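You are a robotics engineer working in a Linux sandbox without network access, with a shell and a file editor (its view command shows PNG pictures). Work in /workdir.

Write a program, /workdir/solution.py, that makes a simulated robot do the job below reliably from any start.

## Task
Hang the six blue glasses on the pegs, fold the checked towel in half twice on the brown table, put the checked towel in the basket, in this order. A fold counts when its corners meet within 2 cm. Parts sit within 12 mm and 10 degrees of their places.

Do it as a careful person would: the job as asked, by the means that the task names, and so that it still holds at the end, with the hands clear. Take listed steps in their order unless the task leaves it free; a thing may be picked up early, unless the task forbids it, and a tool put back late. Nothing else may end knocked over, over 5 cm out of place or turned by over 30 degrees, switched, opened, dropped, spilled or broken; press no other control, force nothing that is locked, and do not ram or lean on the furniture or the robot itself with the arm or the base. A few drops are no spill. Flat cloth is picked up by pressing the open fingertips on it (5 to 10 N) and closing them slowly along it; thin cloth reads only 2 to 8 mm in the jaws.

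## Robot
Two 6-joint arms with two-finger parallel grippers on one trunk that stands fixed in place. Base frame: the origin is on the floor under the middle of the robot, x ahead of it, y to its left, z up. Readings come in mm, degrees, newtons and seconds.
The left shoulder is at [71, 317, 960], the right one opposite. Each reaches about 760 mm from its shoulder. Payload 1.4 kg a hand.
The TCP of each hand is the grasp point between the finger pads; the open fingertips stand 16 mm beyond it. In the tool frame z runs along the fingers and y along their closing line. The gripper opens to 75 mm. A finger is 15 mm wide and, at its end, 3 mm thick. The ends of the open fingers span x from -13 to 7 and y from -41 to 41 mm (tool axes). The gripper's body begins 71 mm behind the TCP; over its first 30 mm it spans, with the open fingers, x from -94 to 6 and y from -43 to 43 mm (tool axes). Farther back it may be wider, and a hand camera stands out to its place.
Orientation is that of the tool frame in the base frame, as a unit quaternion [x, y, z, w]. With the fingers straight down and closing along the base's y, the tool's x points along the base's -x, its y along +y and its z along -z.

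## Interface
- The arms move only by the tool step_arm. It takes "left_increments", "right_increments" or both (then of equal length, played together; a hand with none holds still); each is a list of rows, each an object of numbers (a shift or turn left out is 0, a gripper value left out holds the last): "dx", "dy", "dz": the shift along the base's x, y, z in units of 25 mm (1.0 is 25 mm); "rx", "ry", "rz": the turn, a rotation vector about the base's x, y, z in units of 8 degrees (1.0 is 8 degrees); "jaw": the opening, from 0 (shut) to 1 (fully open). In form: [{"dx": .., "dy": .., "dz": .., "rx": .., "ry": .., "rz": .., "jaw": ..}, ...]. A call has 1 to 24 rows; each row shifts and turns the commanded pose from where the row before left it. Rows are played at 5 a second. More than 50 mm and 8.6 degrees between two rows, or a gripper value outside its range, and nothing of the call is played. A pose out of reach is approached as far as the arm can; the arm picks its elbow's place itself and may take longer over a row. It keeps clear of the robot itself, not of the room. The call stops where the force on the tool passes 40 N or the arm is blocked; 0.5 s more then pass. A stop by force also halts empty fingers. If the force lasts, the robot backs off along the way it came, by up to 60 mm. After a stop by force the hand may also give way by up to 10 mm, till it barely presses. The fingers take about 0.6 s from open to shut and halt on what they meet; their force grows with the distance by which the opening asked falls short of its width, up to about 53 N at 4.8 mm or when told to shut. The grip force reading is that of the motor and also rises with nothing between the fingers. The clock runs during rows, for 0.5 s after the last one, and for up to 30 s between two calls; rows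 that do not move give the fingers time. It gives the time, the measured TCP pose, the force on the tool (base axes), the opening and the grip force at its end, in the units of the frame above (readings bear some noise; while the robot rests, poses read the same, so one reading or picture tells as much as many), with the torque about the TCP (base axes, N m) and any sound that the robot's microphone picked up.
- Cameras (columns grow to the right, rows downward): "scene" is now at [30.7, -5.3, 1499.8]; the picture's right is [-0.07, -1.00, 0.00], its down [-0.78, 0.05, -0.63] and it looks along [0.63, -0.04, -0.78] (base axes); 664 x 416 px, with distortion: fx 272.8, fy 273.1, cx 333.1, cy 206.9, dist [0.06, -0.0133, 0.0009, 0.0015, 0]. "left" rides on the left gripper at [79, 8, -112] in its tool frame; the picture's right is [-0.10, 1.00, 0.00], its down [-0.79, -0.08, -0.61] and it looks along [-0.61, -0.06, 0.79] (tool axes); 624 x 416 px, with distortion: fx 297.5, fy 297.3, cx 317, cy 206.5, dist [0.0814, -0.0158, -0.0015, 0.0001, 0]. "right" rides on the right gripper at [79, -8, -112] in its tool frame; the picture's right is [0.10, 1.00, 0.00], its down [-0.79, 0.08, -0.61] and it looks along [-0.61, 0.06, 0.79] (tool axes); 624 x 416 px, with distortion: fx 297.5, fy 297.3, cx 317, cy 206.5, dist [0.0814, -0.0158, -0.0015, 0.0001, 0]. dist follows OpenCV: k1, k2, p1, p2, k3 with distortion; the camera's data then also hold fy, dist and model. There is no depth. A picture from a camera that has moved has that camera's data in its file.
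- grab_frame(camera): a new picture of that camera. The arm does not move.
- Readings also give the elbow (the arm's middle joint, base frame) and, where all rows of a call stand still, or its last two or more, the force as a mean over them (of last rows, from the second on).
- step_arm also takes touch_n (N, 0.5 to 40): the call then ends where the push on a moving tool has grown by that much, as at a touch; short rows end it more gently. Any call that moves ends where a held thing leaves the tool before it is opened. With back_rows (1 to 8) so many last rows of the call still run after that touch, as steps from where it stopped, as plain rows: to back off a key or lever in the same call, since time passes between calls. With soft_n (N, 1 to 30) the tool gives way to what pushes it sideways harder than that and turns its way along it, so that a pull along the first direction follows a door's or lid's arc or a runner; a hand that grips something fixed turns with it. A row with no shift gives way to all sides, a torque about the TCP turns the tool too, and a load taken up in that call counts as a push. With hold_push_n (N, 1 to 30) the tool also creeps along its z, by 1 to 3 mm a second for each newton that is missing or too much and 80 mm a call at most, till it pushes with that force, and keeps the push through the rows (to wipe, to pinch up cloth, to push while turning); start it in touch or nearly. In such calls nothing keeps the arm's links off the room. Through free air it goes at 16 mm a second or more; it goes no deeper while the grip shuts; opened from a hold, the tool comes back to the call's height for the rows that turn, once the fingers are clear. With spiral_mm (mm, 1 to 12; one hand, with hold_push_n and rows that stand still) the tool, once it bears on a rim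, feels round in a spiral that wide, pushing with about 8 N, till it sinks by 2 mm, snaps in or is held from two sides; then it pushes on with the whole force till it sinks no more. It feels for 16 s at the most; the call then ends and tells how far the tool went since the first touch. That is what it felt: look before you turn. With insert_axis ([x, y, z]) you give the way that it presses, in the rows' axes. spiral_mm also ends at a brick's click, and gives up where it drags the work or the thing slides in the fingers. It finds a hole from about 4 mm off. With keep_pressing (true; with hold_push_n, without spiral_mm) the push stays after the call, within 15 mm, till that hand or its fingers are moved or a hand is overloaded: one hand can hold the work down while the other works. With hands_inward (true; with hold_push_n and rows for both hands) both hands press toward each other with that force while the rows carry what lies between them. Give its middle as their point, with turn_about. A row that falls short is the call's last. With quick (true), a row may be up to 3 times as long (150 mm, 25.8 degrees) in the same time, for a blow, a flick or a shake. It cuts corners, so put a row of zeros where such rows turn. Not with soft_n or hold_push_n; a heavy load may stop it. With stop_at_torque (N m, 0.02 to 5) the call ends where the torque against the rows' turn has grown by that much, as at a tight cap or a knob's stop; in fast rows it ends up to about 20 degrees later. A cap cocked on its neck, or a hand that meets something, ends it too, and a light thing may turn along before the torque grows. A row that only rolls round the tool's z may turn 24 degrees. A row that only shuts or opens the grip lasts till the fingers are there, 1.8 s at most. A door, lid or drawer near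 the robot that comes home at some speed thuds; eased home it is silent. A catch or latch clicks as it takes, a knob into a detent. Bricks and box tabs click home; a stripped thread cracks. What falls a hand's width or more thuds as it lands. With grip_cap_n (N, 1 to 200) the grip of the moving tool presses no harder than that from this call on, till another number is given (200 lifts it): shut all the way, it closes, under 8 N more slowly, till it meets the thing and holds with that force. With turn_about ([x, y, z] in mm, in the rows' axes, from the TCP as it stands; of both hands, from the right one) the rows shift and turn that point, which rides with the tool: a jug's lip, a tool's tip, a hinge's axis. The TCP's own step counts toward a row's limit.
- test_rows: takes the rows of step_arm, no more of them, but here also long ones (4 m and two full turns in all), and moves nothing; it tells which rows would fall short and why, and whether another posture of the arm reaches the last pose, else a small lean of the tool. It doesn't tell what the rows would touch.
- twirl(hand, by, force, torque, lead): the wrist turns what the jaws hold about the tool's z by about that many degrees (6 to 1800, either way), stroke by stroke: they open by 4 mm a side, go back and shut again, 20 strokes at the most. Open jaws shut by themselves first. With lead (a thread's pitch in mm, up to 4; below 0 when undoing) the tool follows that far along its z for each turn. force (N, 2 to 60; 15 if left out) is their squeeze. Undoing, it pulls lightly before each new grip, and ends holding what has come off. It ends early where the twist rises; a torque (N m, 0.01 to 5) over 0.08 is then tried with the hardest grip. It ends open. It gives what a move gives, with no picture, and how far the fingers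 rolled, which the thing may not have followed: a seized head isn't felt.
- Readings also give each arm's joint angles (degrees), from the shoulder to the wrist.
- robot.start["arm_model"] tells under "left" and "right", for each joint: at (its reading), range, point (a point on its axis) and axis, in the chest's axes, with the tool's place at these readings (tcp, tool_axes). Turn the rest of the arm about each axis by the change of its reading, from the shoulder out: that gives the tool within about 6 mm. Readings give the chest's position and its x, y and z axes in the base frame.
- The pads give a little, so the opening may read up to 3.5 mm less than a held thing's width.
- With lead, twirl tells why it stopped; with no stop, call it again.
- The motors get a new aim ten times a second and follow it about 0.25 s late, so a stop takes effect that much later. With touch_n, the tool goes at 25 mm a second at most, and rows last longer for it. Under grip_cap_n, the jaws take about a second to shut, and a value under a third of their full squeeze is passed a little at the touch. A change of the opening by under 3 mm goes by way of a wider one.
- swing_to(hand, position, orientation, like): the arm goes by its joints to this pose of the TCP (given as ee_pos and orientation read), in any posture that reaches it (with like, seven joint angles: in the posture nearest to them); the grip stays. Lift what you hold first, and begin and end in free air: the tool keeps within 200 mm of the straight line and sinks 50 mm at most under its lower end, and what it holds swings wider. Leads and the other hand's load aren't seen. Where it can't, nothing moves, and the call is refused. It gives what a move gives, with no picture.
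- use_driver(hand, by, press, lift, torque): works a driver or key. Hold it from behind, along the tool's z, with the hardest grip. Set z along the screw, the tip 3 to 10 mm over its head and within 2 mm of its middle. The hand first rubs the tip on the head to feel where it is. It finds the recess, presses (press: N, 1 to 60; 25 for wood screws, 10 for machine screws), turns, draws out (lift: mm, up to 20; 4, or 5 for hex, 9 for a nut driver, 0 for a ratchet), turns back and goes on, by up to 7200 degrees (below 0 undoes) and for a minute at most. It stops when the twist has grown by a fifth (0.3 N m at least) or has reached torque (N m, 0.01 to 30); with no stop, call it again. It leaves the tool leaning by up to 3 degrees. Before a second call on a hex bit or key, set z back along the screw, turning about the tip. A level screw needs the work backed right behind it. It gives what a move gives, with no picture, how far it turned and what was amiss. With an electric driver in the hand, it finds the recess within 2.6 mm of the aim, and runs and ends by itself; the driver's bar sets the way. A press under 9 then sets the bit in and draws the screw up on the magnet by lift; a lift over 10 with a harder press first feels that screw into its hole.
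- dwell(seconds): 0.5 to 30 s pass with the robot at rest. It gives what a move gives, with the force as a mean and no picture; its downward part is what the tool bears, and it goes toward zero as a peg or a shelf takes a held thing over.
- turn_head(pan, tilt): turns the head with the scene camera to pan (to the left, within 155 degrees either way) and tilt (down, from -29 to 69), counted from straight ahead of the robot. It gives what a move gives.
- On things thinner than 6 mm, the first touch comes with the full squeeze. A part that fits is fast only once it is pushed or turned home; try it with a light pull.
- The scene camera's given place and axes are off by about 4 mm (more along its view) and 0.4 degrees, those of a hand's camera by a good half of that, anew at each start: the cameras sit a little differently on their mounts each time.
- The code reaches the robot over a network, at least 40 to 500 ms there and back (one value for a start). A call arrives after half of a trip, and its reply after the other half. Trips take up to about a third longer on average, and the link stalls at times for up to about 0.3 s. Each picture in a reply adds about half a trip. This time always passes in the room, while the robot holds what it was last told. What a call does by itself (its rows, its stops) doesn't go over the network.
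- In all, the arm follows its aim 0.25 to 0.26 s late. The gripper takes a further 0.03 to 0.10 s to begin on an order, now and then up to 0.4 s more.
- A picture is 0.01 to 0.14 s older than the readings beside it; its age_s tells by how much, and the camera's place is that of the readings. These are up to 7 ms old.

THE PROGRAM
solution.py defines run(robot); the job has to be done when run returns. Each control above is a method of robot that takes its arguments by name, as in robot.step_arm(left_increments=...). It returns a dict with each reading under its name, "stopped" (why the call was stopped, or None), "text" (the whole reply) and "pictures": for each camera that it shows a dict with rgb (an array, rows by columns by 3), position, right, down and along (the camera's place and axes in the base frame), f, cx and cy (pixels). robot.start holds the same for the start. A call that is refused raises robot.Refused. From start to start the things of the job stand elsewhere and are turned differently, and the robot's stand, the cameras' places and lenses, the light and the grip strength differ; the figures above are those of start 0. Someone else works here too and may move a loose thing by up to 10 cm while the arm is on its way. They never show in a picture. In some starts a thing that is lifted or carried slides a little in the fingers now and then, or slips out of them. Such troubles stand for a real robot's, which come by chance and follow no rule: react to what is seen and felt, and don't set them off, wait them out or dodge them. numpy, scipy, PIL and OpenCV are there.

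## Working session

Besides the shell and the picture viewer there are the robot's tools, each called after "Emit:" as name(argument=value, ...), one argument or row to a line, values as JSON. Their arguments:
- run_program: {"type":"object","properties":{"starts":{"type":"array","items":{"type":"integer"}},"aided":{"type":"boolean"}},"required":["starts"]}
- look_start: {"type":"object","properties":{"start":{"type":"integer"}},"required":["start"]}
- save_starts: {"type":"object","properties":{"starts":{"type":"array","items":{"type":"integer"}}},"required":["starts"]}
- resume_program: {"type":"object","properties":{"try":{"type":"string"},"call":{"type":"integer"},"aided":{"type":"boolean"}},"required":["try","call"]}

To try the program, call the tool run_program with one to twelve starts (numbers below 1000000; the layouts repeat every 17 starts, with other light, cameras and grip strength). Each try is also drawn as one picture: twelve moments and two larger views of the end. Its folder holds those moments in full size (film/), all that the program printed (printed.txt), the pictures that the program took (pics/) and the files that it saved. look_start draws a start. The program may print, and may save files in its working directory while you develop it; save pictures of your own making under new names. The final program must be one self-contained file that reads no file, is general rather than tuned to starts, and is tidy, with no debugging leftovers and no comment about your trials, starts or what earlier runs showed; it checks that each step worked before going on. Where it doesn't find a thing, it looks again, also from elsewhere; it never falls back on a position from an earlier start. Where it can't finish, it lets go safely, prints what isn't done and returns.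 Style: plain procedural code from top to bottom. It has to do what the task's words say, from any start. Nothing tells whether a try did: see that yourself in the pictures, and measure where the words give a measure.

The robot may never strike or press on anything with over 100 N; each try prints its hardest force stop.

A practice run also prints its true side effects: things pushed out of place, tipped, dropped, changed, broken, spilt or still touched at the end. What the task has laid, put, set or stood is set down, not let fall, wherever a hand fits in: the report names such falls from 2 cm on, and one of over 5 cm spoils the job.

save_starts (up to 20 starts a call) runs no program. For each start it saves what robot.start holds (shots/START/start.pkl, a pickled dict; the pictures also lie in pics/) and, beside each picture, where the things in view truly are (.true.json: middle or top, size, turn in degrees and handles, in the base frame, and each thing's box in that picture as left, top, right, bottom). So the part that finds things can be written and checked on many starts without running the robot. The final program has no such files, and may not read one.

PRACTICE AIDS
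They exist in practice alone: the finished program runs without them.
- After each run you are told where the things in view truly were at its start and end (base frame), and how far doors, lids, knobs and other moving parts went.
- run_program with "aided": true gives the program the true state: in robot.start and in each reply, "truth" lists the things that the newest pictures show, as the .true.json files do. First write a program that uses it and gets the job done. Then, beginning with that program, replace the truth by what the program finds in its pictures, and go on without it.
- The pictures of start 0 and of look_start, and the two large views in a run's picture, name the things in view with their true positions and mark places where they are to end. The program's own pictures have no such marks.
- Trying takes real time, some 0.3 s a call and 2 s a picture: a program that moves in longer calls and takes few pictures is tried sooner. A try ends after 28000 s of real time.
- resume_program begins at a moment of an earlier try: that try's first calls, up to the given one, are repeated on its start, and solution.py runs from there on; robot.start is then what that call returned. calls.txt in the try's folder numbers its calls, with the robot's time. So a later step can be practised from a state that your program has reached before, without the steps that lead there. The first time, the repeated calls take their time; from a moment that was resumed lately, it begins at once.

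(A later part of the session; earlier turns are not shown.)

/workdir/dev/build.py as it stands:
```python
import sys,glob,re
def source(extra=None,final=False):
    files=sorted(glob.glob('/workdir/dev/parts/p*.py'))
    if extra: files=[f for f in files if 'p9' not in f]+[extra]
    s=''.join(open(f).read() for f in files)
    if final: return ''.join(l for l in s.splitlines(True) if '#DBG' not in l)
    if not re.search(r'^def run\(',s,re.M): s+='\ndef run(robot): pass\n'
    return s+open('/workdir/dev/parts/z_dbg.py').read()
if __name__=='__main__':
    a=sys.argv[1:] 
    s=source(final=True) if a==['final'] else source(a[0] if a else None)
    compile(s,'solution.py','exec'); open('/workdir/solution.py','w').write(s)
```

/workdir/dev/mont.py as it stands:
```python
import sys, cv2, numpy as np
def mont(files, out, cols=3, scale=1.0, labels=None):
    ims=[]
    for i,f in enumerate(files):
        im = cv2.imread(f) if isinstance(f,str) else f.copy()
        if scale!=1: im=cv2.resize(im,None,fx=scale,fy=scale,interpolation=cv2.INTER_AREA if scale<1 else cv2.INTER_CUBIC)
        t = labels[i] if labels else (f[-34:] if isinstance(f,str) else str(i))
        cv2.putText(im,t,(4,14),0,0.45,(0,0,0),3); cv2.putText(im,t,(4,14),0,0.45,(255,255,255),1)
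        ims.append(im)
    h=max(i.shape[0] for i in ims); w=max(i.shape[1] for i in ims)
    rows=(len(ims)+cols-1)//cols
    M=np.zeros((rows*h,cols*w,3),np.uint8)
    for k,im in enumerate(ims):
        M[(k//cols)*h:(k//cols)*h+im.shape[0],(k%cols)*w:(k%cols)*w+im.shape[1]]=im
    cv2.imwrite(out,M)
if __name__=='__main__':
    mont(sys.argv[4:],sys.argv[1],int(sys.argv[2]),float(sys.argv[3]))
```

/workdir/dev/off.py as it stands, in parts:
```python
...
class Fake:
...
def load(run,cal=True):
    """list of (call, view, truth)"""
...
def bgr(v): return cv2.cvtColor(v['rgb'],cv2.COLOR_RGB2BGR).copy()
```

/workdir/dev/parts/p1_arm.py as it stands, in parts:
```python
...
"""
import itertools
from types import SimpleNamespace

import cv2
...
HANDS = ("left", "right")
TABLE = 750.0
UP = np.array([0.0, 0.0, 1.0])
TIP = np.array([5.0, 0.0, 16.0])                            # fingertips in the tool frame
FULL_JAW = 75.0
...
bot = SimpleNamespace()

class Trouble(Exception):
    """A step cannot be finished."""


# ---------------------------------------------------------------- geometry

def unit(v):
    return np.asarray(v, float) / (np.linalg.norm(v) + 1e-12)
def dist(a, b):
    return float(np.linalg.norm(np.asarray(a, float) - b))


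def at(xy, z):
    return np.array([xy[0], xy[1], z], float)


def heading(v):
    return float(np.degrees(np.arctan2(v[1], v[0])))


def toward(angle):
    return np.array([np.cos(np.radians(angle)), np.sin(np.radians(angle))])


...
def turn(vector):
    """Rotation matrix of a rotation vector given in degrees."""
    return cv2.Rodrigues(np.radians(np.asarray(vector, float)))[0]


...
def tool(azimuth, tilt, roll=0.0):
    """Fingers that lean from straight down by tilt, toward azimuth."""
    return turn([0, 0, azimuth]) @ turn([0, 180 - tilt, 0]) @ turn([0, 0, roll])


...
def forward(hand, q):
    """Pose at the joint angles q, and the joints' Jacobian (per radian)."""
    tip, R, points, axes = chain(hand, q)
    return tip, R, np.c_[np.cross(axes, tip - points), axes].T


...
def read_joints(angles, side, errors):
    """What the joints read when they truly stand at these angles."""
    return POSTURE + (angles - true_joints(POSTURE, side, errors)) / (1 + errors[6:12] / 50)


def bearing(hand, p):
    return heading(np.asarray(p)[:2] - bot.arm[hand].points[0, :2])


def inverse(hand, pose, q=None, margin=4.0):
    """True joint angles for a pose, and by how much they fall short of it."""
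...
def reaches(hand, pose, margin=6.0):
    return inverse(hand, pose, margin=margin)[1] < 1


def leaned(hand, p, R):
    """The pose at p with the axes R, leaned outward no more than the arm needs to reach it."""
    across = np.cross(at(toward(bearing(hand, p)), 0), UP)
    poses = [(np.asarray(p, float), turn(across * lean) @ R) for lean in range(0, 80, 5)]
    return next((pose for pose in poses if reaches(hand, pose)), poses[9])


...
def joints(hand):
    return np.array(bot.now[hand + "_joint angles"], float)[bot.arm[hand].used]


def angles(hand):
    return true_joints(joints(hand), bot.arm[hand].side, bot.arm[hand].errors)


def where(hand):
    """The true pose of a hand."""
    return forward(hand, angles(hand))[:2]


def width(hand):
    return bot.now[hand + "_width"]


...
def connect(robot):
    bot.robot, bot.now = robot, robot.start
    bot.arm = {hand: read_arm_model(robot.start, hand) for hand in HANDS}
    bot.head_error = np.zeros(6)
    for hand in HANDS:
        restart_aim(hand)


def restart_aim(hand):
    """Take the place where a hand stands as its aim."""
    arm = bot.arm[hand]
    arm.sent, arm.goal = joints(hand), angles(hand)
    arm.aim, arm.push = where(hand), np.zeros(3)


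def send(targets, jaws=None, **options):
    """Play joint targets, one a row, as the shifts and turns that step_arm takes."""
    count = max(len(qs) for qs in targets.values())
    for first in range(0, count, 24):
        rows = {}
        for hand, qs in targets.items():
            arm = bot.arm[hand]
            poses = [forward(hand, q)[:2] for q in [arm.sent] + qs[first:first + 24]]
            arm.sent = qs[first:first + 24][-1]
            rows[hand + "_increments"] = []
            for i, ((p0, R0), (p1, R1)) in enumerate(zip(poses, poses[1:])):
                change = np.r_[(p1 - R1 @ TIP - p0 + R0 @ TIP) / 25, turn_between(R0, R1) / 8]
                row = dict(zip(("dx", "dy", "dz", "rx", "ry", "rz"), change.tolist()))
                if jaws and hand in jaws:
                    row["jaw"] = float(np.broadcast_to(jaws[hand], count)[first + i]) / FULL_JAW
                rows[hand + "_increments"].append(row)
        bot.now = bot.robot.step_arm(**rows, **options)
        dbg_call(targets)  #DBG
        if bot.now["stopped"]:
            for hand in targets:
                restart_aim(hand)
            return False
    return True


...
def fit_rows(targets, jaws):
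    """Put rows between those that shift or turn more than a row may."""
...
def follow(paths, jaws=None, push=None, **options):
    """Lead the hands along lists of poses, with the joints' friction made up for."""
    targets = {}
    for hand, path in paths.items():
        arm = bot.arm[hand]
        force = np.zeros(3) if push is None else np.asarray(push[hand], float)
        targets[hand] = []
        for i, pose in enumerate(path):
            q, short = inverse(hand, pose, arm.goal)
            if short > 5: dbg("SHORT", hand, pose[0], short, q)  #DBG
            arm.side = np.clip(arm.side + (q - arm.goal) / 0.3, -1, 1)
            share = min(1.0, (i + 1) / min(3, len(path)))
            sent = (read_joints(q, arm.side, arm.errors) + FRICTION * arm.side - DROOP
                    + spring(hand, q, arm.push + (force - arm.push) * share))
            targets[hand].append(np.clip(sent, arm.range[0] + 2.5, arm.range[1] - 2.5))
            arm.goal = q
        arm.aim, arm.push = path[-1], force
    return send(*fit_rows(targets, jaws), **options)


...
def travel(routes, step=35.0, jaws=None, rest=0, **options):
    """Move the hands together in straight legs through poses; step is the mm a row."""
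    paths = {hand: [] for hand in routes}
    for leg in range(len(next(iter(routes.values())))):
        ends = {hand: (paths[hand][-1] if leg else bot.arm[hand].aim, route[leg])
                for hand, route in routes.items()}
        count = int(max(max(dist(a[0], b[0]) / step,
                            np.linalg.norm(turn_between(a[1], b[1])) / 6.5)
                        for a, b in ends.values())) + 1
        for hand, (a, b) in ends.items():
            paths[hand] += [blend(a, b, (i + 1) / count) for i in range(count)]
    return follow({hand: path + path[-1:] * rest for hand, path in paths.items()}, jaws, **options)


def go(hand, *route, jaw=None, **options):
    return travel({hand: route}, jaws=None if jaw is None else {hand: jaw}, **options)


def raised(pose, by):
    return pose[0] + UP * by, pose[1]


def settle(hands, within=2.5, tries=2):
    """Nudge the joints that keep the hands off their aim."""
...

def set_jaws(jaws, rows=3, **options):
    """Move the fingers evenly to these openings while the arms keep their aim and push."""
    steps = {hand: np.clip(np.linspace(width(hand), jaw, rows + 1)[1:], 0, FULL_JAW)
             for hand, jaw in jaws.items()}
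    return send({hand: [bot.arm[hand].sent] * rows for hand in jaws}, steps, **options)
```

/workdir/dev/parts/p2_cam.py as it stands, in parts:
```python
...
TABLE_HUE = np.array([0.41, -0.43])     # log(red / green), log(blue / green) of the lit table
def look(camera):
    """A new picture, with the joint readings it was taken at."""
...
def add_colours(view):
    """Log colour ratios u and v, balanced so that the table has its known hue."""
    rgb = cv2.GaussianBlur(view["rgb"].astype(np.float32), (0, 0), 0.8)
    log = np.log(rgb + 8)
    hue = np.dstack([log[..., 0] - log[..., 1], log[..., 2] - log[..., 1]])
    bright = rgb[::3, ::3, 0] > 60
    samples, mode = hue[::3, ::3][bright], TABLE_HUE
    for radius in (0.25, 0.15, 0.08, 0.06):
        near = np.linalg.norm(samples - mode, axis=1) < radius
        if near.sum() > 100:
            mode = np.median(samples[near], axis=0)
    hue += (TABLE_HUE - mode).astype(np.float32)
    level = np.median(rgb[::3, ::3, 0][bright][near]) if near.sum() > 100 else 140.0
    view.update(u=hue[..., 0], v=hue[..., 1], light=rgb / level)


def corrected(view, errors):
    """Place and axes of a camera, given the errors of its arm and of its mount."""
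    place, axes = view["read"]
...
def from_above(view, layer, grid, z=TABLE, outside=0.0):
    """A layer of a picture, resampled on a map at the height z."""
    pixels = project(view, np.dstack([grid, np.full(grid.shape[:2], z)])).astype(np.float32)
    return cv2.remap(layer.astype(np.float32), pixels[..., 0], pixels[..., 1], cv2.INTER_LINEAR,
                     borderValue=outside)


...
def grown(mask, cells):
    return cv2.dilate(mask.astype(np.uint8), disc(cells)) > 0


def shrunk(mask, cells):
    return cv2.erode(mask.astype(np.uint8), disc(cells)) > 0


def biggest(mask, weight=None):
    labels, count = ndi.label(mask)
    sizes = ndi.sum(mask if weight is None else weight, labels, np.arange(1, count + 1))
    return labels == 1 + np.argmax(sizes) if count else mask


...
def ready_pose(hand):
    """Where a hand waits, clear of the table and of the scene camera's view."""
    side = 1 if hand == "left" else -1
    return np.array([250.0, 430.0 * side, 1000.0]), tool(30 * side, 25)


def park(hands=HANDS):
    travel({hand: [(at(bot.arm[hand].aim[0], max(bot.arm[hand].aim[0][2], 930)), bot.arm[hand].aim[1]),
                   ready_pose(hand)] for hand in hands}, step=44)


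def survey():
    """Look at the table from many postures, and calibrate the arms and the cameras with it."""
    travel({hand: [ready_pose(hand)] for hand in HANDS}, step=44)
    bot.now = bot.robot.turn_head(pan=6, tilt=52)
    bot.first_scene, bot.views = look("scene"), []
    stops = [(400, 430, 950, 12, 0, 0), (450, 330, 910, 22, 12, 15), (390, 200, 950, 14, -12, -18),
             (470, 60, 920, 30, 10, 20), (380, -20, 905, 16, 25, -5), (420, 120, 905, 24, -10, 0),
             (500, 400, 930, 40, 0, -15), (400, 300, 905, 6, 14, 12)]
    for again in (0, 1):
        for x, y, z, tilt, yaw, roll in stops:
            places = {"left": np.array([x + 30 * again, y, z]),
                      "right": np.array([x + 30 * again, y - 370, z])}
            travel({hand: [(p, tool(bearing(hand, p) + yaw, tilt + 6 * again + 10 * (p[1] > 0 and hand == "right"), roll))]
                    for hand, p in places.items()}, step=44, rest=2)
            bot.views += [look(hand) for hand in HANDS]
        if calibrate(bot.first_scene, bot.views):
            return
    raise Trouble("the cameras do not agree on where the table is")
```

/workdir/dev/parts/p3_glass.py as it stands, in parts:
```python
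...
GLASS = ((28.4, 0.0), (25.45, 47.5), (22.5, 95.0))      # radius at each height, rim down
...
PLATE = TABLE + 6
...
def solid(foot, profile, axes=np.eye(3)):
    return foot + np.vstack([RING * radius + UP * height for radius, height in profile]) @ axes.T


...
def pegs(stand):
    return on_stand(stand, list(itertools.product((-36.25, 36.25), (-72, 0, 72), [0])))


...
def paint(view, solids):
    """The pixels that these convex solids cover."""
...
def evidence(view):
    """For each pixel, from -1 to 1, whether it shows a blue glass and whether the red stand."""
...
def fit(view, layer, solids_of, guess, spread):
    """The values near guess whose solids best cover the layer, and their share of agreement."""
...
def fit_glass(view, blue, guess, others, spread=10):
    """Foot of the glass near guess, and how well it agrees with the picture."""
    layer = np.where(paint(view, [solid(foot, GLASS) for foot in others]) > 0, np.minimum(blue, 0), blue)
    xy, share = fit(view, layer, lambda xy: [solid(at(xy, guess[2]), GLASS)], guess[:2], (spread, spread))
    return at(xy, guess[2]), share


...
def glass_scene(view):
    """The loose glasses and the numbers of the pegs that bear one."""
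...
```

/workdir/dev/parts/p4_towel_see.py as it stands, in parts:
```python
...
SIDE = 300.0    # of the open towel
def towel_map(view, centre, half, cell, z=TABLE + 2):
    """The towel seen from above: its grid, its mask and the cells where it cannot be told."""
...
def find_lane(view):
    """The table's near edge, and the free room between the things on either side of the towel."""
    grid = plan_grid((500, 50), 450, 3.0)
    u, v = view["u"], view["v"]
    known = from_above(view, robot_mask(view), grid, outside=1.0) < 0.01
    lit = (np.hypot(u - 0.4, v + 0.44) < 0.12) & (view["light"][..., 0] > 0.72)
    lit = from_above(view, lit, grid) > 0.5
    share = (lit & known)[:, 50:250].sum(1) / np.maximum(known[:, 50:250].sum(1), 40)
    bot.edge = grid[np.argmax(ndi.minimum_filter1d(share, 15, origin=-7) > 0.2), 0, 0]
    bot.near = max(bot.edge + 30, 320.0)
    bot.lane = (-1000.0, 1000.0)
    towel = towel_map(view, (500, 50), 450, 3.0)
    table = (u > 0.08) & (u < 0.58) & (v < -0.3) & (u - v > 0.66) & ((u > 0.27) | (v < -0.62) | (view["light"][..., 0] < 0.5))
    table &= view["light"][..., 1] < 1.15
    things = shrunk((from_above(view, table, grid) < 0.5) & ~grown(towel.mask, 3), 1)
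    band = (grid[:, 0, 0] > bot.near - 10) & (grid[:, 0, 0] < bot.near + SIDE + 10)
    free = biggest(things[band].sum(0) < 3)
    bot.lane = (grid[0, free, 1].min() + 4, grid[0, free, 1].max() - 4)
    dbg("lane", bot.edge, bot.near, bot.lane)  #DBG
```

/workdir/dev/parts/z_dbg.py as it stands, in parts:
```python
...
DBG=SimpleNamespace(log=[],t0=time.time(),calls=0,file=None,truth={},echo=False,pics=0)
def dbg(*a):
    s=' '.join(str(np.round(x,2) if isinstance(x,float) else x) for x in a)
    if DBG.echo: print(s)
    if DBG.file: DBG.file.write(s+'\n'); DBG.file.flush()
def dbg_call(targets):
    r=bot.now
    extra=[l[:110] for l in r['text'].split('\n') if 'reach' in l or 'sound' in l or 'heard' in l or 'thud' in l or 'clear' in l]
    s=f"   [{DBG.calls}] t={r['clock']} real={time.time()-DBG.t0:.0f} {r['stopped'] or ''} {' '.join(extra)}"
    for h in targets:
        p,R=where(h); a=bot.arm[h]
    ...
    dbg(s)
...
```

View /workdir/dev/m1.png

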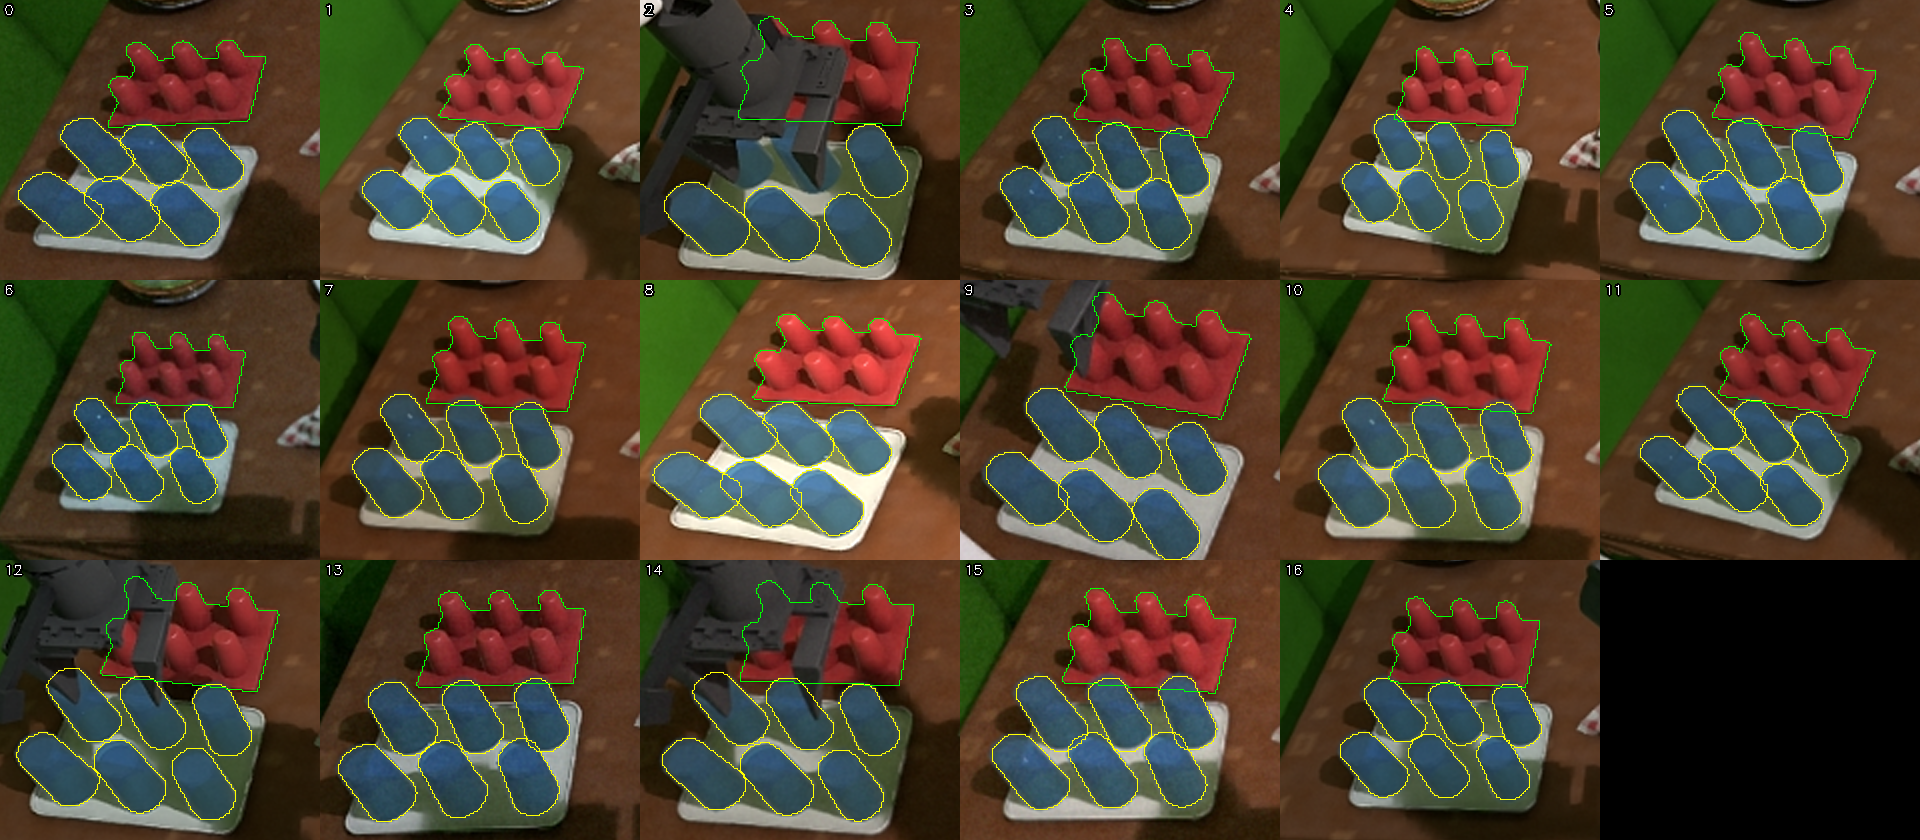

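```bash
cd /workdir; grep -h "reach" runs/007_*/log.txt | cut -c1-420 | head -8; grep -h "reach" runs/007_start3/calls.txt | head -3 | cut -c1-400; python3 - <<'E'
import pickle
st=pickle.load(open('/workdir/shots/3/start.pkl','rb'))
print(st['arm_model']['left']['range'], st['arm_model']['left']['at']); print(st.keys())
L=pickle.load(open('/workdir/runs/007_start3/log.pkl','rb')); print(L[70]['r'].keys())
E
sed -n '/\[30\]/,/\[47\]/p' runs/007_start4/log.txt | cut -c1-260
```

```text
   [75] t=139.8 real=413  left hand out of reach, approached as far as the arm can: row 7 (row 7: the arm would meet the other arm; shor right hand out of reach, approached as far as the arm can: row 7 (row 7: the arm would meet the other arm; sho l:[516.1 209.3 839.1] off[ 161.1   56.5 -250.9] rot[ 13.   17.8 -20.2] held[ 14.2 -50.8  19.3   8.1   3.4  35.1] F[5.0, -1.7, 0.4] w0.0/39.0 r:[450.9  83.7 840.8] off[  95.
   [78] t=142.3 real=417  left hand out of reach, approached as far as the arm can: row 1 (row 1: the arm would meet the other arm; shor right hand out of reach, approached as far as the arm can: row 1 (row 1: the arm would meet the other arm; sho l:[513.8 207.  838.2] off[-111.2   54.2   78.2] rot[  8.5  20.8 -20. ] held[  1.7  13.5 -10.9 -23.9   3.2  21. ] F[3.2, -1.7, 0.1] w0.0/38.3 r:[448.3  84.6 848.7] off[-176.
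   [79] t=143.4 real=418  left hand out of reach, approached as far as the arm can: row 1 (row 1: the arm would meet the other arm; shor l:[514.3 207.7 837.3] off[-110.7   54.9   77.3] rot[  8.5  20.7 -19.9] held[  1.5  14.8  -8.2 -29.4   3.4  20.7] F[3.9, -0.9, 1.0] w0.0/38.4 r:[450.5  83.6 840.9] off[-174.5  -19.6   80.9] rot[ -7.1  30.8 -13.8] held[ -7.6  19.4  -5.6 -44.    1.  -26.5] F[-2.3, -2.0, 0.9] w2.2/0.2
   [82] t=147.5 real=424  right hand out of reach, approached as far as the arm can: row 3 (row 3: the arm can't take that pose from thi l:[523.6 205.3 899.9] off[-101.4   52.5   19.9] rot[ 10.2  21.7 -19.5] held[  1.7   3.3  -0.6 -27.5   3.6  20.6] F[-3.6, 0.8, -0.6] w30.1/0.0 r:[458.   89.  894.7] off[-167.   -14.1   14.7] rot[ -7.6  33.5 -12.7] held[ -7.4  -2.5  24.  -53.5   1.1 -26.3] F[-1.7, -2.1, 0.2] w29.4/0.1
   [83] t=148.6 real=425  right hand out of reach, approached as far as the arm can: row 1 (row 1: the arm can't take that pose from thi l:[540.3 202.9 908.7] off[ 290.3 -227.1  -91.3] rot[ 10.5  18.2 -87.9] held[-50.8 -81.4  85.3 -20.1  -1.8  39.6] F[-5.6, 1.4, -3.2] w30.1/0.1 r:[454.4  82.8 892.9] off[ 204.4  512.8 -107.1] rot[-4.  3. 77.] held[-80.3 -87.2  95.9 -10.2  -5.2  -2.4] F[-2.0, -1.0, 0.2] w29.4/0.0
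   [65] t=96.5 real=398  right hand out of reach, approached as far as the arm can: row 20 (row 20: the arm would meet the other arm; s r:[388.9 182.2 872.7] off[-11.3 -48.2  12.7] rot[ 0.5  1.2 -6.3] held[  1.5  15.9 -26.1  10.1  -3.   -5.6] F[-2.9, -4.8, -0.8] w25.7/0.0
   [67] t=97.4 real=403  right hand out of reach, approached as far as the arm can: row 1 (row 1: the arm would meet the other arm; sho r:[387.6 179.9 871.6] off[-12.7 -50.5 105.6] rot[ 3.8 -1.6 -5.9] held[  1.4  28.4 -29.8   5.4  -3.   -4.9] F[-1.8, -4.8, -0.2] w25.7/0.0
   [68] t=98.2 real=407  right hand out of reach, approached as far as the arm can: row 1 (row 1: the arm would meet the other arm; sho r:[387.7 180.  871.4] off[-12.5 -50.4 105.4] rot[ 3.8 -1.7 -5.9] held[  2.7  55.8 -31.7   7.3  -5.2  -9.1] F[-1.7, -3.2, -0.2] w25.7/0.1
[[-148.0, 173.0], [-88.0, 118.0], [0.0, 0.0], [2.0, 175.0], [-88.0, 88.0], [2.0, 178.0], [-118.0, 118.0]] [-54.51, 1.98, 0.0, 101.99, 75.31, 90.53, -54.02]
dict_keys(['stopped', 'text', 'clock', 'left_ee_pos', 'left_orientation', 'left_contact_force', 'left_moment', 'left_width', 'left_finger_force', 'left_joint angles', 'left_elbow', 'right_ee_pos', 'right_orientation', 'right_contact_force', 'right_moment', 'right_width', 'right_finger_force', 'right_joint angles', 'right_elbow', 'chest position', 'chest axes', 'head pan, tilt', 'pictures', 'arm_model'])
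dict_keys(['stopped', 'clock', 'left_ee_pos', 'left_orientation', 'left_contact_force', 'left_moment', 'left_width', 'left_finger_force', 'left_joint angles', 'left_elbow', 'right_ee_pos', 'right_orientation', 'right_contact_force', 'right_moment', 'right_width', 'right_finger_force', 'right_joint angles', 'right_elbow', "right joints allow a turn about the tool's z of", 'chest position', 'chest axes', 'head pan, tilt', 'truth', 'pictures'])
   [30] t=39.2 real=67   l:[457.2  85.3 855.5] off[-3.7  1.2 -4.5] rot[0.1 1.1 0.3] held[ 0.3  0.8 -1.9  1.  -0.4  0.3] F[-4.4, 1.3, -1.3] w26.4/0.2
   [31] look left [[460, -11, 751], [474, -127, 763], [480, -36, 813], [459, 106, 751]] 0.21 824.0
   [32] t=41.6 real=73   l:[462.5  81.1 767.5] off[ 1.6 -2.9  1.5] rot[-0.7 -0.2  0.3] held[ 0.2  0.9  1.6 -1.  -0.2  0.2] F[0.4, -1.1, 1.2] w26.4/0.0
   [33] t=42.9 real=79   l:[461.4  82.5 765.5] off[ 0.5 -1.6 -0.5] rot[-0.3  0.   0.3] held[ 0.2  0.8  1.8 -0.9  0.9  0.2] F[1.5, -0.6, 1.6] w26.4/0.0
   [34] look left [[460, -11, 751], [474, -127, 763], [480, -36, 812], [459, 106, 751]] 0.21 824.0
   [35] t=44.3 real=84   l:[463.   83.1 753.3] off[ 2.1 -1.   3.3] rot[-0.1 -0.5  0.3] held[ 0.2  1.4  1.1 -1.   0.7  0.2] F[0.9, -0.1, 2.5] w26.4/0.0
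   [36] t=45.8 real=89   l:[462.8  82.7 751.2] off[ 1.9 -1.4  1.2] rot[-0.  -0.6  0.2] held[ 0.1  3.7  2.2 -2.6  1.7  0.2] F[-1.1, 1.8, 9.9] w26.3/0.1
   [37] t=53.1 real=116   l:[462.3  84.7 751.2] off[1.4 0.6 1.2] rot[ 0.5 -0.5  0.2] held[ 0.1  3.7  2.2 -2.9  1.2  0.2] F[-2.8, 1.8, 10.1] w3.7/5.7
   [38] look left [[460, -11, 751], [475, -127, 766], [499, -18, 791], [459, 99, 751]] 0.21 819.0
   [39] t=55.0 real=127   l:[460.5  85.2 778.6] off[-0.4  1.1 -6.4] rot[0.8 0.3 0.2] held[ 0.1 -2.1 -0.5  0.9  0.2  0.2] F[-1.5, 0.3, -2.4] w2.0/49.6
   [40] look left [[460, -11, 751], [475, -127, 766], [500, -18, 790], [460, 95, 764]] 0.21 822.0
   [41] t=59.8 real=152   l:[ 366.7  -85.5 1177.9] off[ 1.7  1.5 -2.1] rot[-0.1  0.1  0.3] held[ 0.5 -0.3 -2.7  0.   0.9  0.7] F[2.2, 0.0, 0.7] w2.0/50.6
   [42] look scene [[371, -54, 946], [392, -88, 768], [435, -101, 879], [377, -97, 1153]] 0.12 1189.0
   [43] t=64.3 real=171   l:[382.8 153.4 959.1] off[-2.2  0.4 -0.9] rot[-0.2  0.6 -0.5] held[-0.2  1.   0.7  0.8  1.2 -0.2] F[1.0, -0.5, 1.9] w1.9/49.5
   [44] look scene [[373, 147, 751], [399, -80, 751], [455, -23, 751], [384, 164, 943]] 0.25 970.0
MARK kite call 44
   [45] t=68.7 real=192   r:[393.5 -56.6 862.7] off[-4.2  1.5  2.7] rot[0.  0.2 0.4] held[-0.2  1.6 -1.5  0.7 -0.6 -0.8] F[-3.6, -2.5, -0.6] w26.3/0.1
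   [46] look right [[373, 147, 751], [399, -80, 751], [455, -23, 751], [383, 165, 943]] 0.25 969.0
   [47] t=71.5 real=207   r:[396.9 -55.5 766.6] off[-0.8  2.5  0.6] rot[ 0.2 -0.1  0.6] held[-0.1  1.1  1.  -0.9 -0.6 -0.5] F[-0.4, 0.7, 0.7] w26.3/0.0
```

```bash
cd /workdir/dev; python3 - <<'E'
p='parts/p1_arm.py'; s=open(p).read()
s=s.replace("import itertools\n","import itertools\nimport re\n")
s=s.replace('''class Trouble(Exception):
    """A step cannot be finished."""
''','''class Trouble(Exception):
    """A step cannot be finished."""


class Miss(Exception):
    """One attempt at a step went wrong; another may work."""
''')
s=s.replace('''    for hand in HANDS:
        restart_aim(hand)


def restart_aim(hand):
    """Take the place where a hand stands as its aim."""
    arm = bot.arm[hand]
    arm.sent, arm.goal = joints(hand), angles(hand)
    arm.aim, arm.push = where(hand), np.zeros(3)
''','''    bot.balance = {}
    for hand in HANDS:
        restart_aim(hand, joints(hand), False)


def restart_aim(hand, sent, unsure):
    """Take the place where a hand stands as its aim; sent is what its motors were last told."""
    arm = bot.arm[hand]
    arm.sent, arm.unsure, arm.goal = sent, unsure, angles(hand)
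    arm.aim, arm.push = where(hand), np.zeros(3)
''')
s=s.replace('''        if bot.now["stopped"]:
            for hand in targets:
                restart_aim(hand)
            return False
    return True
''','''        short = re.search(r"out of reach.*?row (\\d+)", bot.now["text"])
        if bot.now["stopped"] or short:
            for hand, qs in targets.items():
                restart_aim(hand, joints(hand) if bot.now["stopped"] else qs[first + int(short[1]) - 1], True)
            raise Miss(bot.now["stopped"] or "an arm fell short of its pose")
''')
s=s.replace("    return send(*fit_rows(targets, jaws), **options)","    send(*fit_rows(targets, jaws), **options)")
s=s.replace("    return follow({hand: path + path","    follow({hand: path + path")
s=s.replace("    return travel({hand: route}","    travel({hand: route}")
s=s[:s.index("def set_jaws")]+'''def set_jaws(jaws, rows=3):
    """Move the fingers evenly to these openings while the arms keep their aim and push."""
    steps = {hand: np.r_[np.clip(np.linspace(width(hand), jaw, rows + 1)[1:], 0, FULL_JAW), jaw]
             for hand, jaw in jaws.items()}
    # Rows that stand quite still would each wait for the fingers, so the wrist rolls a little.
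    rolls = [np.r_[0, 0, 0, 0, 0, 0.3 * ((rows - row) % 2 if row < rows else 0)] for row in range(1, rows + 2)]
    send({hand: [bot.arm[hand].sent + roll for roll in rolls] for hand in jaws}, steps)


def lag(hand):
    """How far a hand stands from its aim."""
    return where(hand)[0] - bot.arm[hand].aim[0]
'''
open(p,'w').write(s)

p='parts/p2_cam.py'; s=open(p).read()
s=s.replace('''    hue += (TABLE_HUE - mode).astype(np.float32)
    level = np.median(rgb[::3, ::3, 0][bright][near]) if near.sum() > 100 else 140.0
''','''    level = np.median(rgb[::3, ::3, 0][bright][near]) if near.sum() > 100 else 140.0
    if near.sum() > 2500 or view["name"] not in bot.balance:
        bot.balance[view["name"]] = mode, level
    mode, level = bot.balance[view["name"]]
    hue += (TABLE_HUE - mode).astype(np.float32)
''')
a=s.index("def park("); b=s.index("def survey")
s=s[:a]+'''def swing_home(hand):
    """Go to the waiting place by the joints, which also makes the motors' aim known again."""
    arm = bot.arm[hand]
    q = read_joints(inverse(hand, ready_pose(hand))[0], 0, arm.errors)
    tip, R, _ = forward(hand, q)
    like = np.zeros(7)
    like[arm.used] = q
    try:
        bot.now = bot.robot.swing_to(hand=hand, position=(tip - R @ TIP).tolist(), like=like.tolist(),
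                                     orientation=Rotation.from_matrix(R).as_quat().tolist())
    except bot.robot.Refused:
        dbg("swing refused")  #DBG
        return
    restart_aim(hand, q, bool(bot.now["stopped"]))
    dbg("swing"); dbg_call([hand])  #DBG


def park(hands=HANDS):
    """Rise, and take the hands back to their waiting places."""
    routes = {}
    for hand in hands:
        p, R = bot.arm[hand].aim
        if dist(p, ready_pose(hand)[0]) > 8 or bot.arm[hand].unsure:
            routes[hand] = [leaned(hand, at(p, max(p[2], 890)), R), ready_pose(hand)]
    try:
        if routes:
            travel(routes, step=44, rest=1)
    except Miss:
        pass
    for hand in hands:
        if bot.arm[hand].unsure:
            swing_home(hand)


'''+s[b:]
open(p,'w').write(s)

p='parts/p3_glass.py'; s=open(p).read()
s+='''

# ---------------------------------------------------------------- hanging the glasses

HOLD = np.array([-8.0, 0.0, -20.0])     # from the fingertips to where a glass's axis is gripped
GRIP_HEIGHT = 73.0                      # above the rim
CARRY = 868.0                           # height of a carried rim: above all other glasses
JAW_AT_TRAY, JAW_AT_STAND = 68.0, 59.0


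def glass_pose(foot, R):
    return foot + UP * GRIP_HEIGHT - R @ HOLD, R


def hand_gap(pose, opening, posts):
    """The gap between a hand and upright posts (x, y, radius, top)."""
    balls = [(x, side * (opening + thick) / 2, z, thick / 2) for side in (-1, 1) for x in (-14, -2)
             for z, thick in ((0, 3), (-15, 8), (-30, 14), (-50, 23))]
    balls += [(x, y, -100, 16) for x in (-85, -45, -10) for y in (-45, 0, 45)]
    balls = np.array(balls + [(40, 0, -150, 22), (80, 0, -135, 26), (0, 0, -150, 45)], float)
    centres, posts = pose[0] + balls[:, :3] @ pose[1].T, np.array(list(posts) + [(0, 0, 2000, TABLE - 20)])
    beside = np.linalg.norm(centres[:, None, :2] - posts[:, :2], axis=2) - posts[:, 2]
    above = centres[:, 2:] - posts[:, 3]
    gaps = np.where((beside > 0) & (above > 0), np.hypot(beside, above), np.maximum(beside, above))
    return (gaps - balls[:, 3:]).min()


def best_axes(foot, tilt, opening, posts):
    """The roomiest way to hold a glass at foot with this tilt: its merit and the tool's axes."""
    ways = []
    for yaw in (0, -10, 10, -20, 20, -32, 32, -45, 45):
        R = tool(bearing("left", foot) + yaw, tilt)
        ways.append((min(hand_gap(glass_pose(foot, R), opening, posts), 16) - abs(yaw) / 12, R))
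    for merit, R in sorted(ways, key=lambda way: -way[0])[:4]:
        if all(reaches("left", glass_pose(at(foot, z), R)) for z in (CARRY, foot[2])):
            return merit, R
    return -100.0, None


def plan_carry(loose, taken):
    """Which glass goes on which peg next, and the tool's axes at either end."""
    places, plans = pegs(bot.stand), []
    free = sorted(set(range(6)) - set(taken), key=lambda i: -places[i][0])[:3]

    def posts(glass, peg):
        return ([(*foot[:2], 25, foot[2] + 95) for foot in loose + list(places[taken]) if foot is not glass]
                + [(*places[i][:2], 17, PLATE + 69) for i in range(6) if i != peg])

    for tilt in range(10, 66, 5):
        picks = None
        for peg in free:
            if best_axes(places[peg], tilt, JAW_AT_STAND, [])[1] is None:
                continue
            picks = picks or [best_axes(glass, tilt, JAW_AT_TRAY, posts(glass, None)) for glass in loose]
            for glass, (room, pick) in zip(loose, picks):
                if pick is not None:
                    more_room, put = best_axes(places[peg], tilt, JAW_AT_STAND, posts(glass, peg))
                    merit = min(room, more_room) - tilt / 10 + places[peg][0] / 6 - glass[0] / 30
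                    plans += [(merit, min(room, more_room), glass, peg, pick, put)] if put is not None else []
        if len(plans) > 3 * len(loose) * len(free):
            break
    plans = [plan for plan in plans if plan[1] > 2] or plans
    if not plans:
        raise Trouble("a glass or its peg is out of reach")
    dbg("plan", *max(plans, key=lambda plan: plan[0])[:4], np.degrees(np.arccos(-max(plans, key=lambda plan: plan[0])[4][2, 2])))  #DBG
    return max(plans, key=lambda plan: plan[0])[2:]


def pick_glass(glass, R, others):
    """Look at the glass from close by, grip it and lift it."""
    outward = at(toward(heading(R[:, 1]) - 90), 0)
    go("left", leaned("left", at(glass, 915) - 30 * outward, tool(heading(outward), 15)),
       jaw=JAW_AT_TRAY, step=44, rest=2)
    view = look("left")
    blue = evidence(view)[0]
    others = [fit_glass(view, blue, foot, [glass] + others[:i] + others[i + 1:], 5)[0]
              if dist(foot, glass) < 140 else foot for i, foot in enumerate(others)]
    foot, share = fit_glass(view, blue, glass, others)
    dbg("glass", glass, foot - glass, share)  #DBG
    if share < 0.6 or dist(foot, glass) > 18:
        raise Miss("the glass is not where it was")
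    pose = glass_pose(foot, R)
    go("left", raised(pose, 70), raised(pose, 45), step=25)
    go("left", pose, step=14, rest=1)
    if lag("left")[2] > 10:
        raise Miss("the fingers met something beside the glass")
    settle(["left"], within=3, tries=1)
    set_jaws({"left": 0}, rows=5)
    if not 39 < width("left") < 54:
        raise Miss("the glass is not in the fingers")
    tip, axes = where("left")
    bot.held = (foot - tip) @ axes
    go("left", raised(pose, 25), step=10)
    go("left", raised(pose, CARRY - foot[2] + 4), step=25)


def see_held_glass(view, blue, R, others):
    """Foot and axes of the held glass in the tool frame; it stood upright at the axes R."""
    tip, axes = where("left")

    def placed(x):
        upright, pitch = axes @ R.T, turn(axes[:, 1] * x[3])
        across = axes[:, 1]
        shift = np.cross(across, upright[:, 2]) * x[0] + across * x[1] + upright[:, 2] * x[2]
        return tip + axes @ HOLD + pitch @ axes @ (bot.held - HOLD) + shift, pitch @ upright

    layer = np.where(paint(view, [solid(foot, GLASS) for foot in others]) > 0, np.minimum(blue, 0), blue)
    x, share = fit(view, layer, lambda x: [solid(placed(x)[0], GLASS, placed(x)[1])], np.zeros(4), (4, 2, 5, 4))
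    dbg("held", x, share)  #DBG
    foot, upright = placed(x)
    return (foot - tip) @ axes, axes.T @ upright, share


def put_glass(peg, R, others):
    """Look at the stand from close by, and let the held glass down over a peg."""
    outward = at(toward(heading(R[:, 1]) - 90), 0)
    go("left", (at(pegs(bot.stand)[peg], CARRY + 4) - 60 * outward - R @ bot.held, R), step=28, rest=2)
    view = look("left")
    blue, red = evidence(view)
    held, upright, _ = see_held_glass(view, blue, R, others)
    stand, share = fit(view, red, stand_solids, bot.stand, (8, 8, 1.0))
    dbg("stand", stand - bot.stand, share)  #DBG
    place = pegs(stand)[peg]
    go("left", (at(place, CARRY) - R @ held, R), (at(place, PLATE + 84) - R @ held, R), step=18, rest=1)
    settle(["left"], within=2.5, tries=2)
    look("left")  #DBG
    for height in (45, -4):
        go("left", (place + UP * height - R @ held, R), step=12, rest=1)
        if lag("left")[2] > 14:
            raise Miss("the glass does not go down over its peg")
    set_jaws({"left": JAW_AT_STAND}, rows=4)
    go("left", raised(bot.arm["left"].aim, 35), step=12)
    go("left", raised(bot.arm["left"].aim, 50), step=25)


def hang_glasses():
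    for _ in range(14):
        park(["left"])
        loose, taken = glass_scene(look("scene"))
        if len(taken) == 6:
            return
        if not loose:
            continue
        glass, peg, pick, put = plan_carry(loose, taken)
        others = [foot for foot in loose if foot is not glass] + list(pegs(bot.stand)[taken])
        try:
            pick_glass(glass, pick, others)
            put_glass(peg, put, others)
        except Miss as miss:
            dbg("MISS", miss)  #DBG
            set_jaws({"left": JAW_AT_TRAY})
    raise Trouble("not all glasses hang on their pegs")
'''
open(p,'w').write(s)

p='parts/p4_towel_see.py'; s=open(p).read()
a=s.index("    table = (u > 0.08)")
s=s[:a]+'''    things = (v > -0.24) | ((u < 0.24) & (view["light"][..., 1] > 0.55))
    things = grown(shrunk((from_above(view, things, grid) > 0.5) & known & ~grown(towel.mask, 7), 3), 3)
    band = (grid[:, 0, 0] > bot.near - 10) & (grid[:, 0, 0] < bot.near + SIDE + 10)
    free = biggest(things[band].sum(0) < 3)
    bot.lane = (grid[0, free, 1].min() + 4, grid[0, free, 1].max() - 4)
    dbg("lane", bot.edge, bot.near, bot.lane)  #DBG
'''
open(p,'w').write(s)
E
cat > t_lane.py <<'E'
from off import *
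for s in (0,7,9,12,3,4,5,10):
    V=load(f'007_start{s}'); v=[v for v in V if v['name']=='scene'][1]
    find_lane(v)
# planner on all layouts
for s in (0,3,4,8,9,13):
    st=pickle.load(open(f'/workdir/shots/{s}/start.pkl','rb')); connect(Fake(st)); bot.robot.pic=st['pictures']['scene']
    loose,taken=glass_scene(look('scene')); t=time.time()
    while loose:
        g,peg,a,b=plan_carry(loose,taken); loose=[f for f in loose if f is not g]; taken.append(peg)
    print('time',time.time()-t)
E
python3 t_lane.py
```

```text
lane 317.0 347.0 (np.float64(-147.0), np.float64(13.0))
lane 317.0 347.0 (np.float64(-18.0), np.float64(220.0))
lane 185.0 320.0 (np.float64(-141.0), np.float64(244.0))
lane 218.0 320.0 (np.float64(-237.0), np.float64(214.0))
lane 311.0 341.0 (np.float64(96.0), np.float64(292.0))
lane 260.0 320.0 (np.float64(-285.0), np.float64(148.0))
lane 317.0 347.0 (np.float64(-168.0), np.float64(307.0))
lane 311.0 341.0 (np.float64(-159.0), np.float64(205.0))
scene: stand [653.  454.5  -1.6] 0.86 taken [] loose [[411.0, 462.0], [396.0, 376.0], [481.0, 360.0], [494.0, 446.0], [422.0, 545.0], [510.0, 530.0]]
plan 112.0 15.17 [396.4 376.4 754. ] 3 45.0
plan 103.2 7.2 [411.  462.4 754. ] 5 55.0
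plan 97.13 13.86 [480.6 360.1 754. ] 1 35.0
plan 96.19 10.8 [422.4 544.7 754. ] 0 30.0
plan 86.69 5.57 [510.1 530.  754. ] 2 50.0
plan 89.52 -3.38 [494.  445.8 754. ] 4 55.0
time 2.134767770767212
scene: stand [650.6 465.3   0.3] 0.85 taken [] loose [[404.0, 432.0], [411.0, 345.0], [397.0, 518.0], [490.0, 436.0], [496.0, 348.0], [485.0, 524.0]]
plan 110.14 14.33 [411.5 344.6 754. ] 3 50.0
plan 108.28 13.33 [404.1 432.1 754. ] 5 60.0
plan 99.19 12.97 [396.6 518.5 754. ] 0 30.0
plan 94.2 12.03 [484.7 523.7 754. ] 2 40.0
plan 89.75 -2.9 [489.6 436.1 754. ] 4 55.0
plan 81.41 -0.43 [496.3 348.1 754. ] 1 40.0
time 1.9557883739471436
scene: stand [599.9 314.1   0.1] 0.85 taken [] loose [[359.0, 301.0], [367.0, 385.0], [349.0, 213.0], [435.0, 202.0], [455.0, 376.0], [444.0, 290.0]]
plan 104.25 13.33 [349.3 213.  754. ] 3 35.0
plan 104.66 14.12 [358.7 301.1 754. ] 5 35.0
plan 95.82 15.6 [366.6 384.7 754. ] 1 15.0
plan 88.24 10.78 [435.3 202.  754. ] 0 20.0
plan 86.67 9.58 [444.4 289.7 754. ] 2 20.0
plan 85.7 -1.66 [454.9 375.9 754. ] 4 35.0
time 1.4935739040374756
scene: stand [549.7 514.9   0.3] 0.86 taken [] loose [[310.0, 506.0], [397.0, 496.0], [390.0, 410.0], [302.0, 418.0], [406.0, 584.0], [317.0, 592.0]]
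plan 101.16 16.0 [302.3 418.2 754. ] 3 25.0
plan 96.12 12.85 [309.8 506.4 754. ] 5 40.0
plan 90.09 16.0 [316.8 592.3 754. ] 0 10.0
plan 86.02 16.0 [389.6 409.8 754. ] 2 25.0
plan 82.58 12.25 [397.5 496.4 754. ] 1 20.0
plan 77.74 -3.41 [405.6 584.1 754. ] 4 30.0
time 1.4204251766204834
scene: stand [492.4 403.3   0.4] 0.85 taken [] loose [[252.0, 380.0], [247.0, 293.0], [335.0, 287.0], [340.0, 375.0], [345.0, 461.0], [256.0, 465.0]]
plan 93.81 15.17 [256.4 465.5 754. ] 3 10.0
plan 92.44 14.33 [252.3 380.4 754. ] 5 15.0
plan 85.67 7.29 [247.  292.7 754. ] 4 15.0
plan 77.97 14.38 [345.5 461.1 754. ] 0 10.0
plan 77.09 13.33 [335.1 286.5 754. ] 2 10.0
plan 69.25 6.07 [340.3 374.8 754. ] 1 15.0
time 0.9353001117706299
scene: stand [656.5 311.8   0.1] 0.84 taken [] loose [[414.0, 225.0], [414.0, 313.0], [413.0, 400.0], [502.0, 399.0], [501.0, 311.0], [501.0, 224.0]]
plan 110.03 13.33 [413.1 399.6 754. ] 3 50.0
plan 109.97 13.33 [414.  224.7 754. ] 5 50.0
plan 98.32 12.25 [414.5 313.1 754. ] 0 35.0
plan 96.96 13.33 [501.8 398.7 754. ] 2 30.0
plan 93.2 -0.57 [500.6 310.9 754. ] 4 50.0
plan 82.14 -1.54 [500.7 223.7 754. ] 1 30.0
time 1.7426319122314453
```

```bash
cd /workdir/dev; cat > t_lane2.py <<'E'
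from off import *
ims=[]
for s in (0,7,3):
    V=load(f'007_start{s}'); v=[v for v in V if v['name']=='scene'][1]
    find_lane(v); bot.lane=(-1000,1000); t=towel_map(v,(500,50),450,3.0)
    th=(v['v']>-0.24)|((v['u']<0.24)&(v['light'][...,1]>0.55))
    im=from_above(v,bgr(v),t.grid).astype(np.uint8); im[from_above(v,th,t.grid)>0.5,0]=255; im[t.mask,1]=255
    ims.append(im[::-1,::-1].copy())
mont(ims,'m1.png',3,1.2)
E
python3 t_lane2.py
```

```text
lane 317.0 347.0 (np.float64(-147.0), np.float64(13.0))
lane 317.0 347.0 (np.float64(-18.0), np.float64(220.0))
lane 311.0 341.0 (np.float64(96.0), np.float64(292.0))
```

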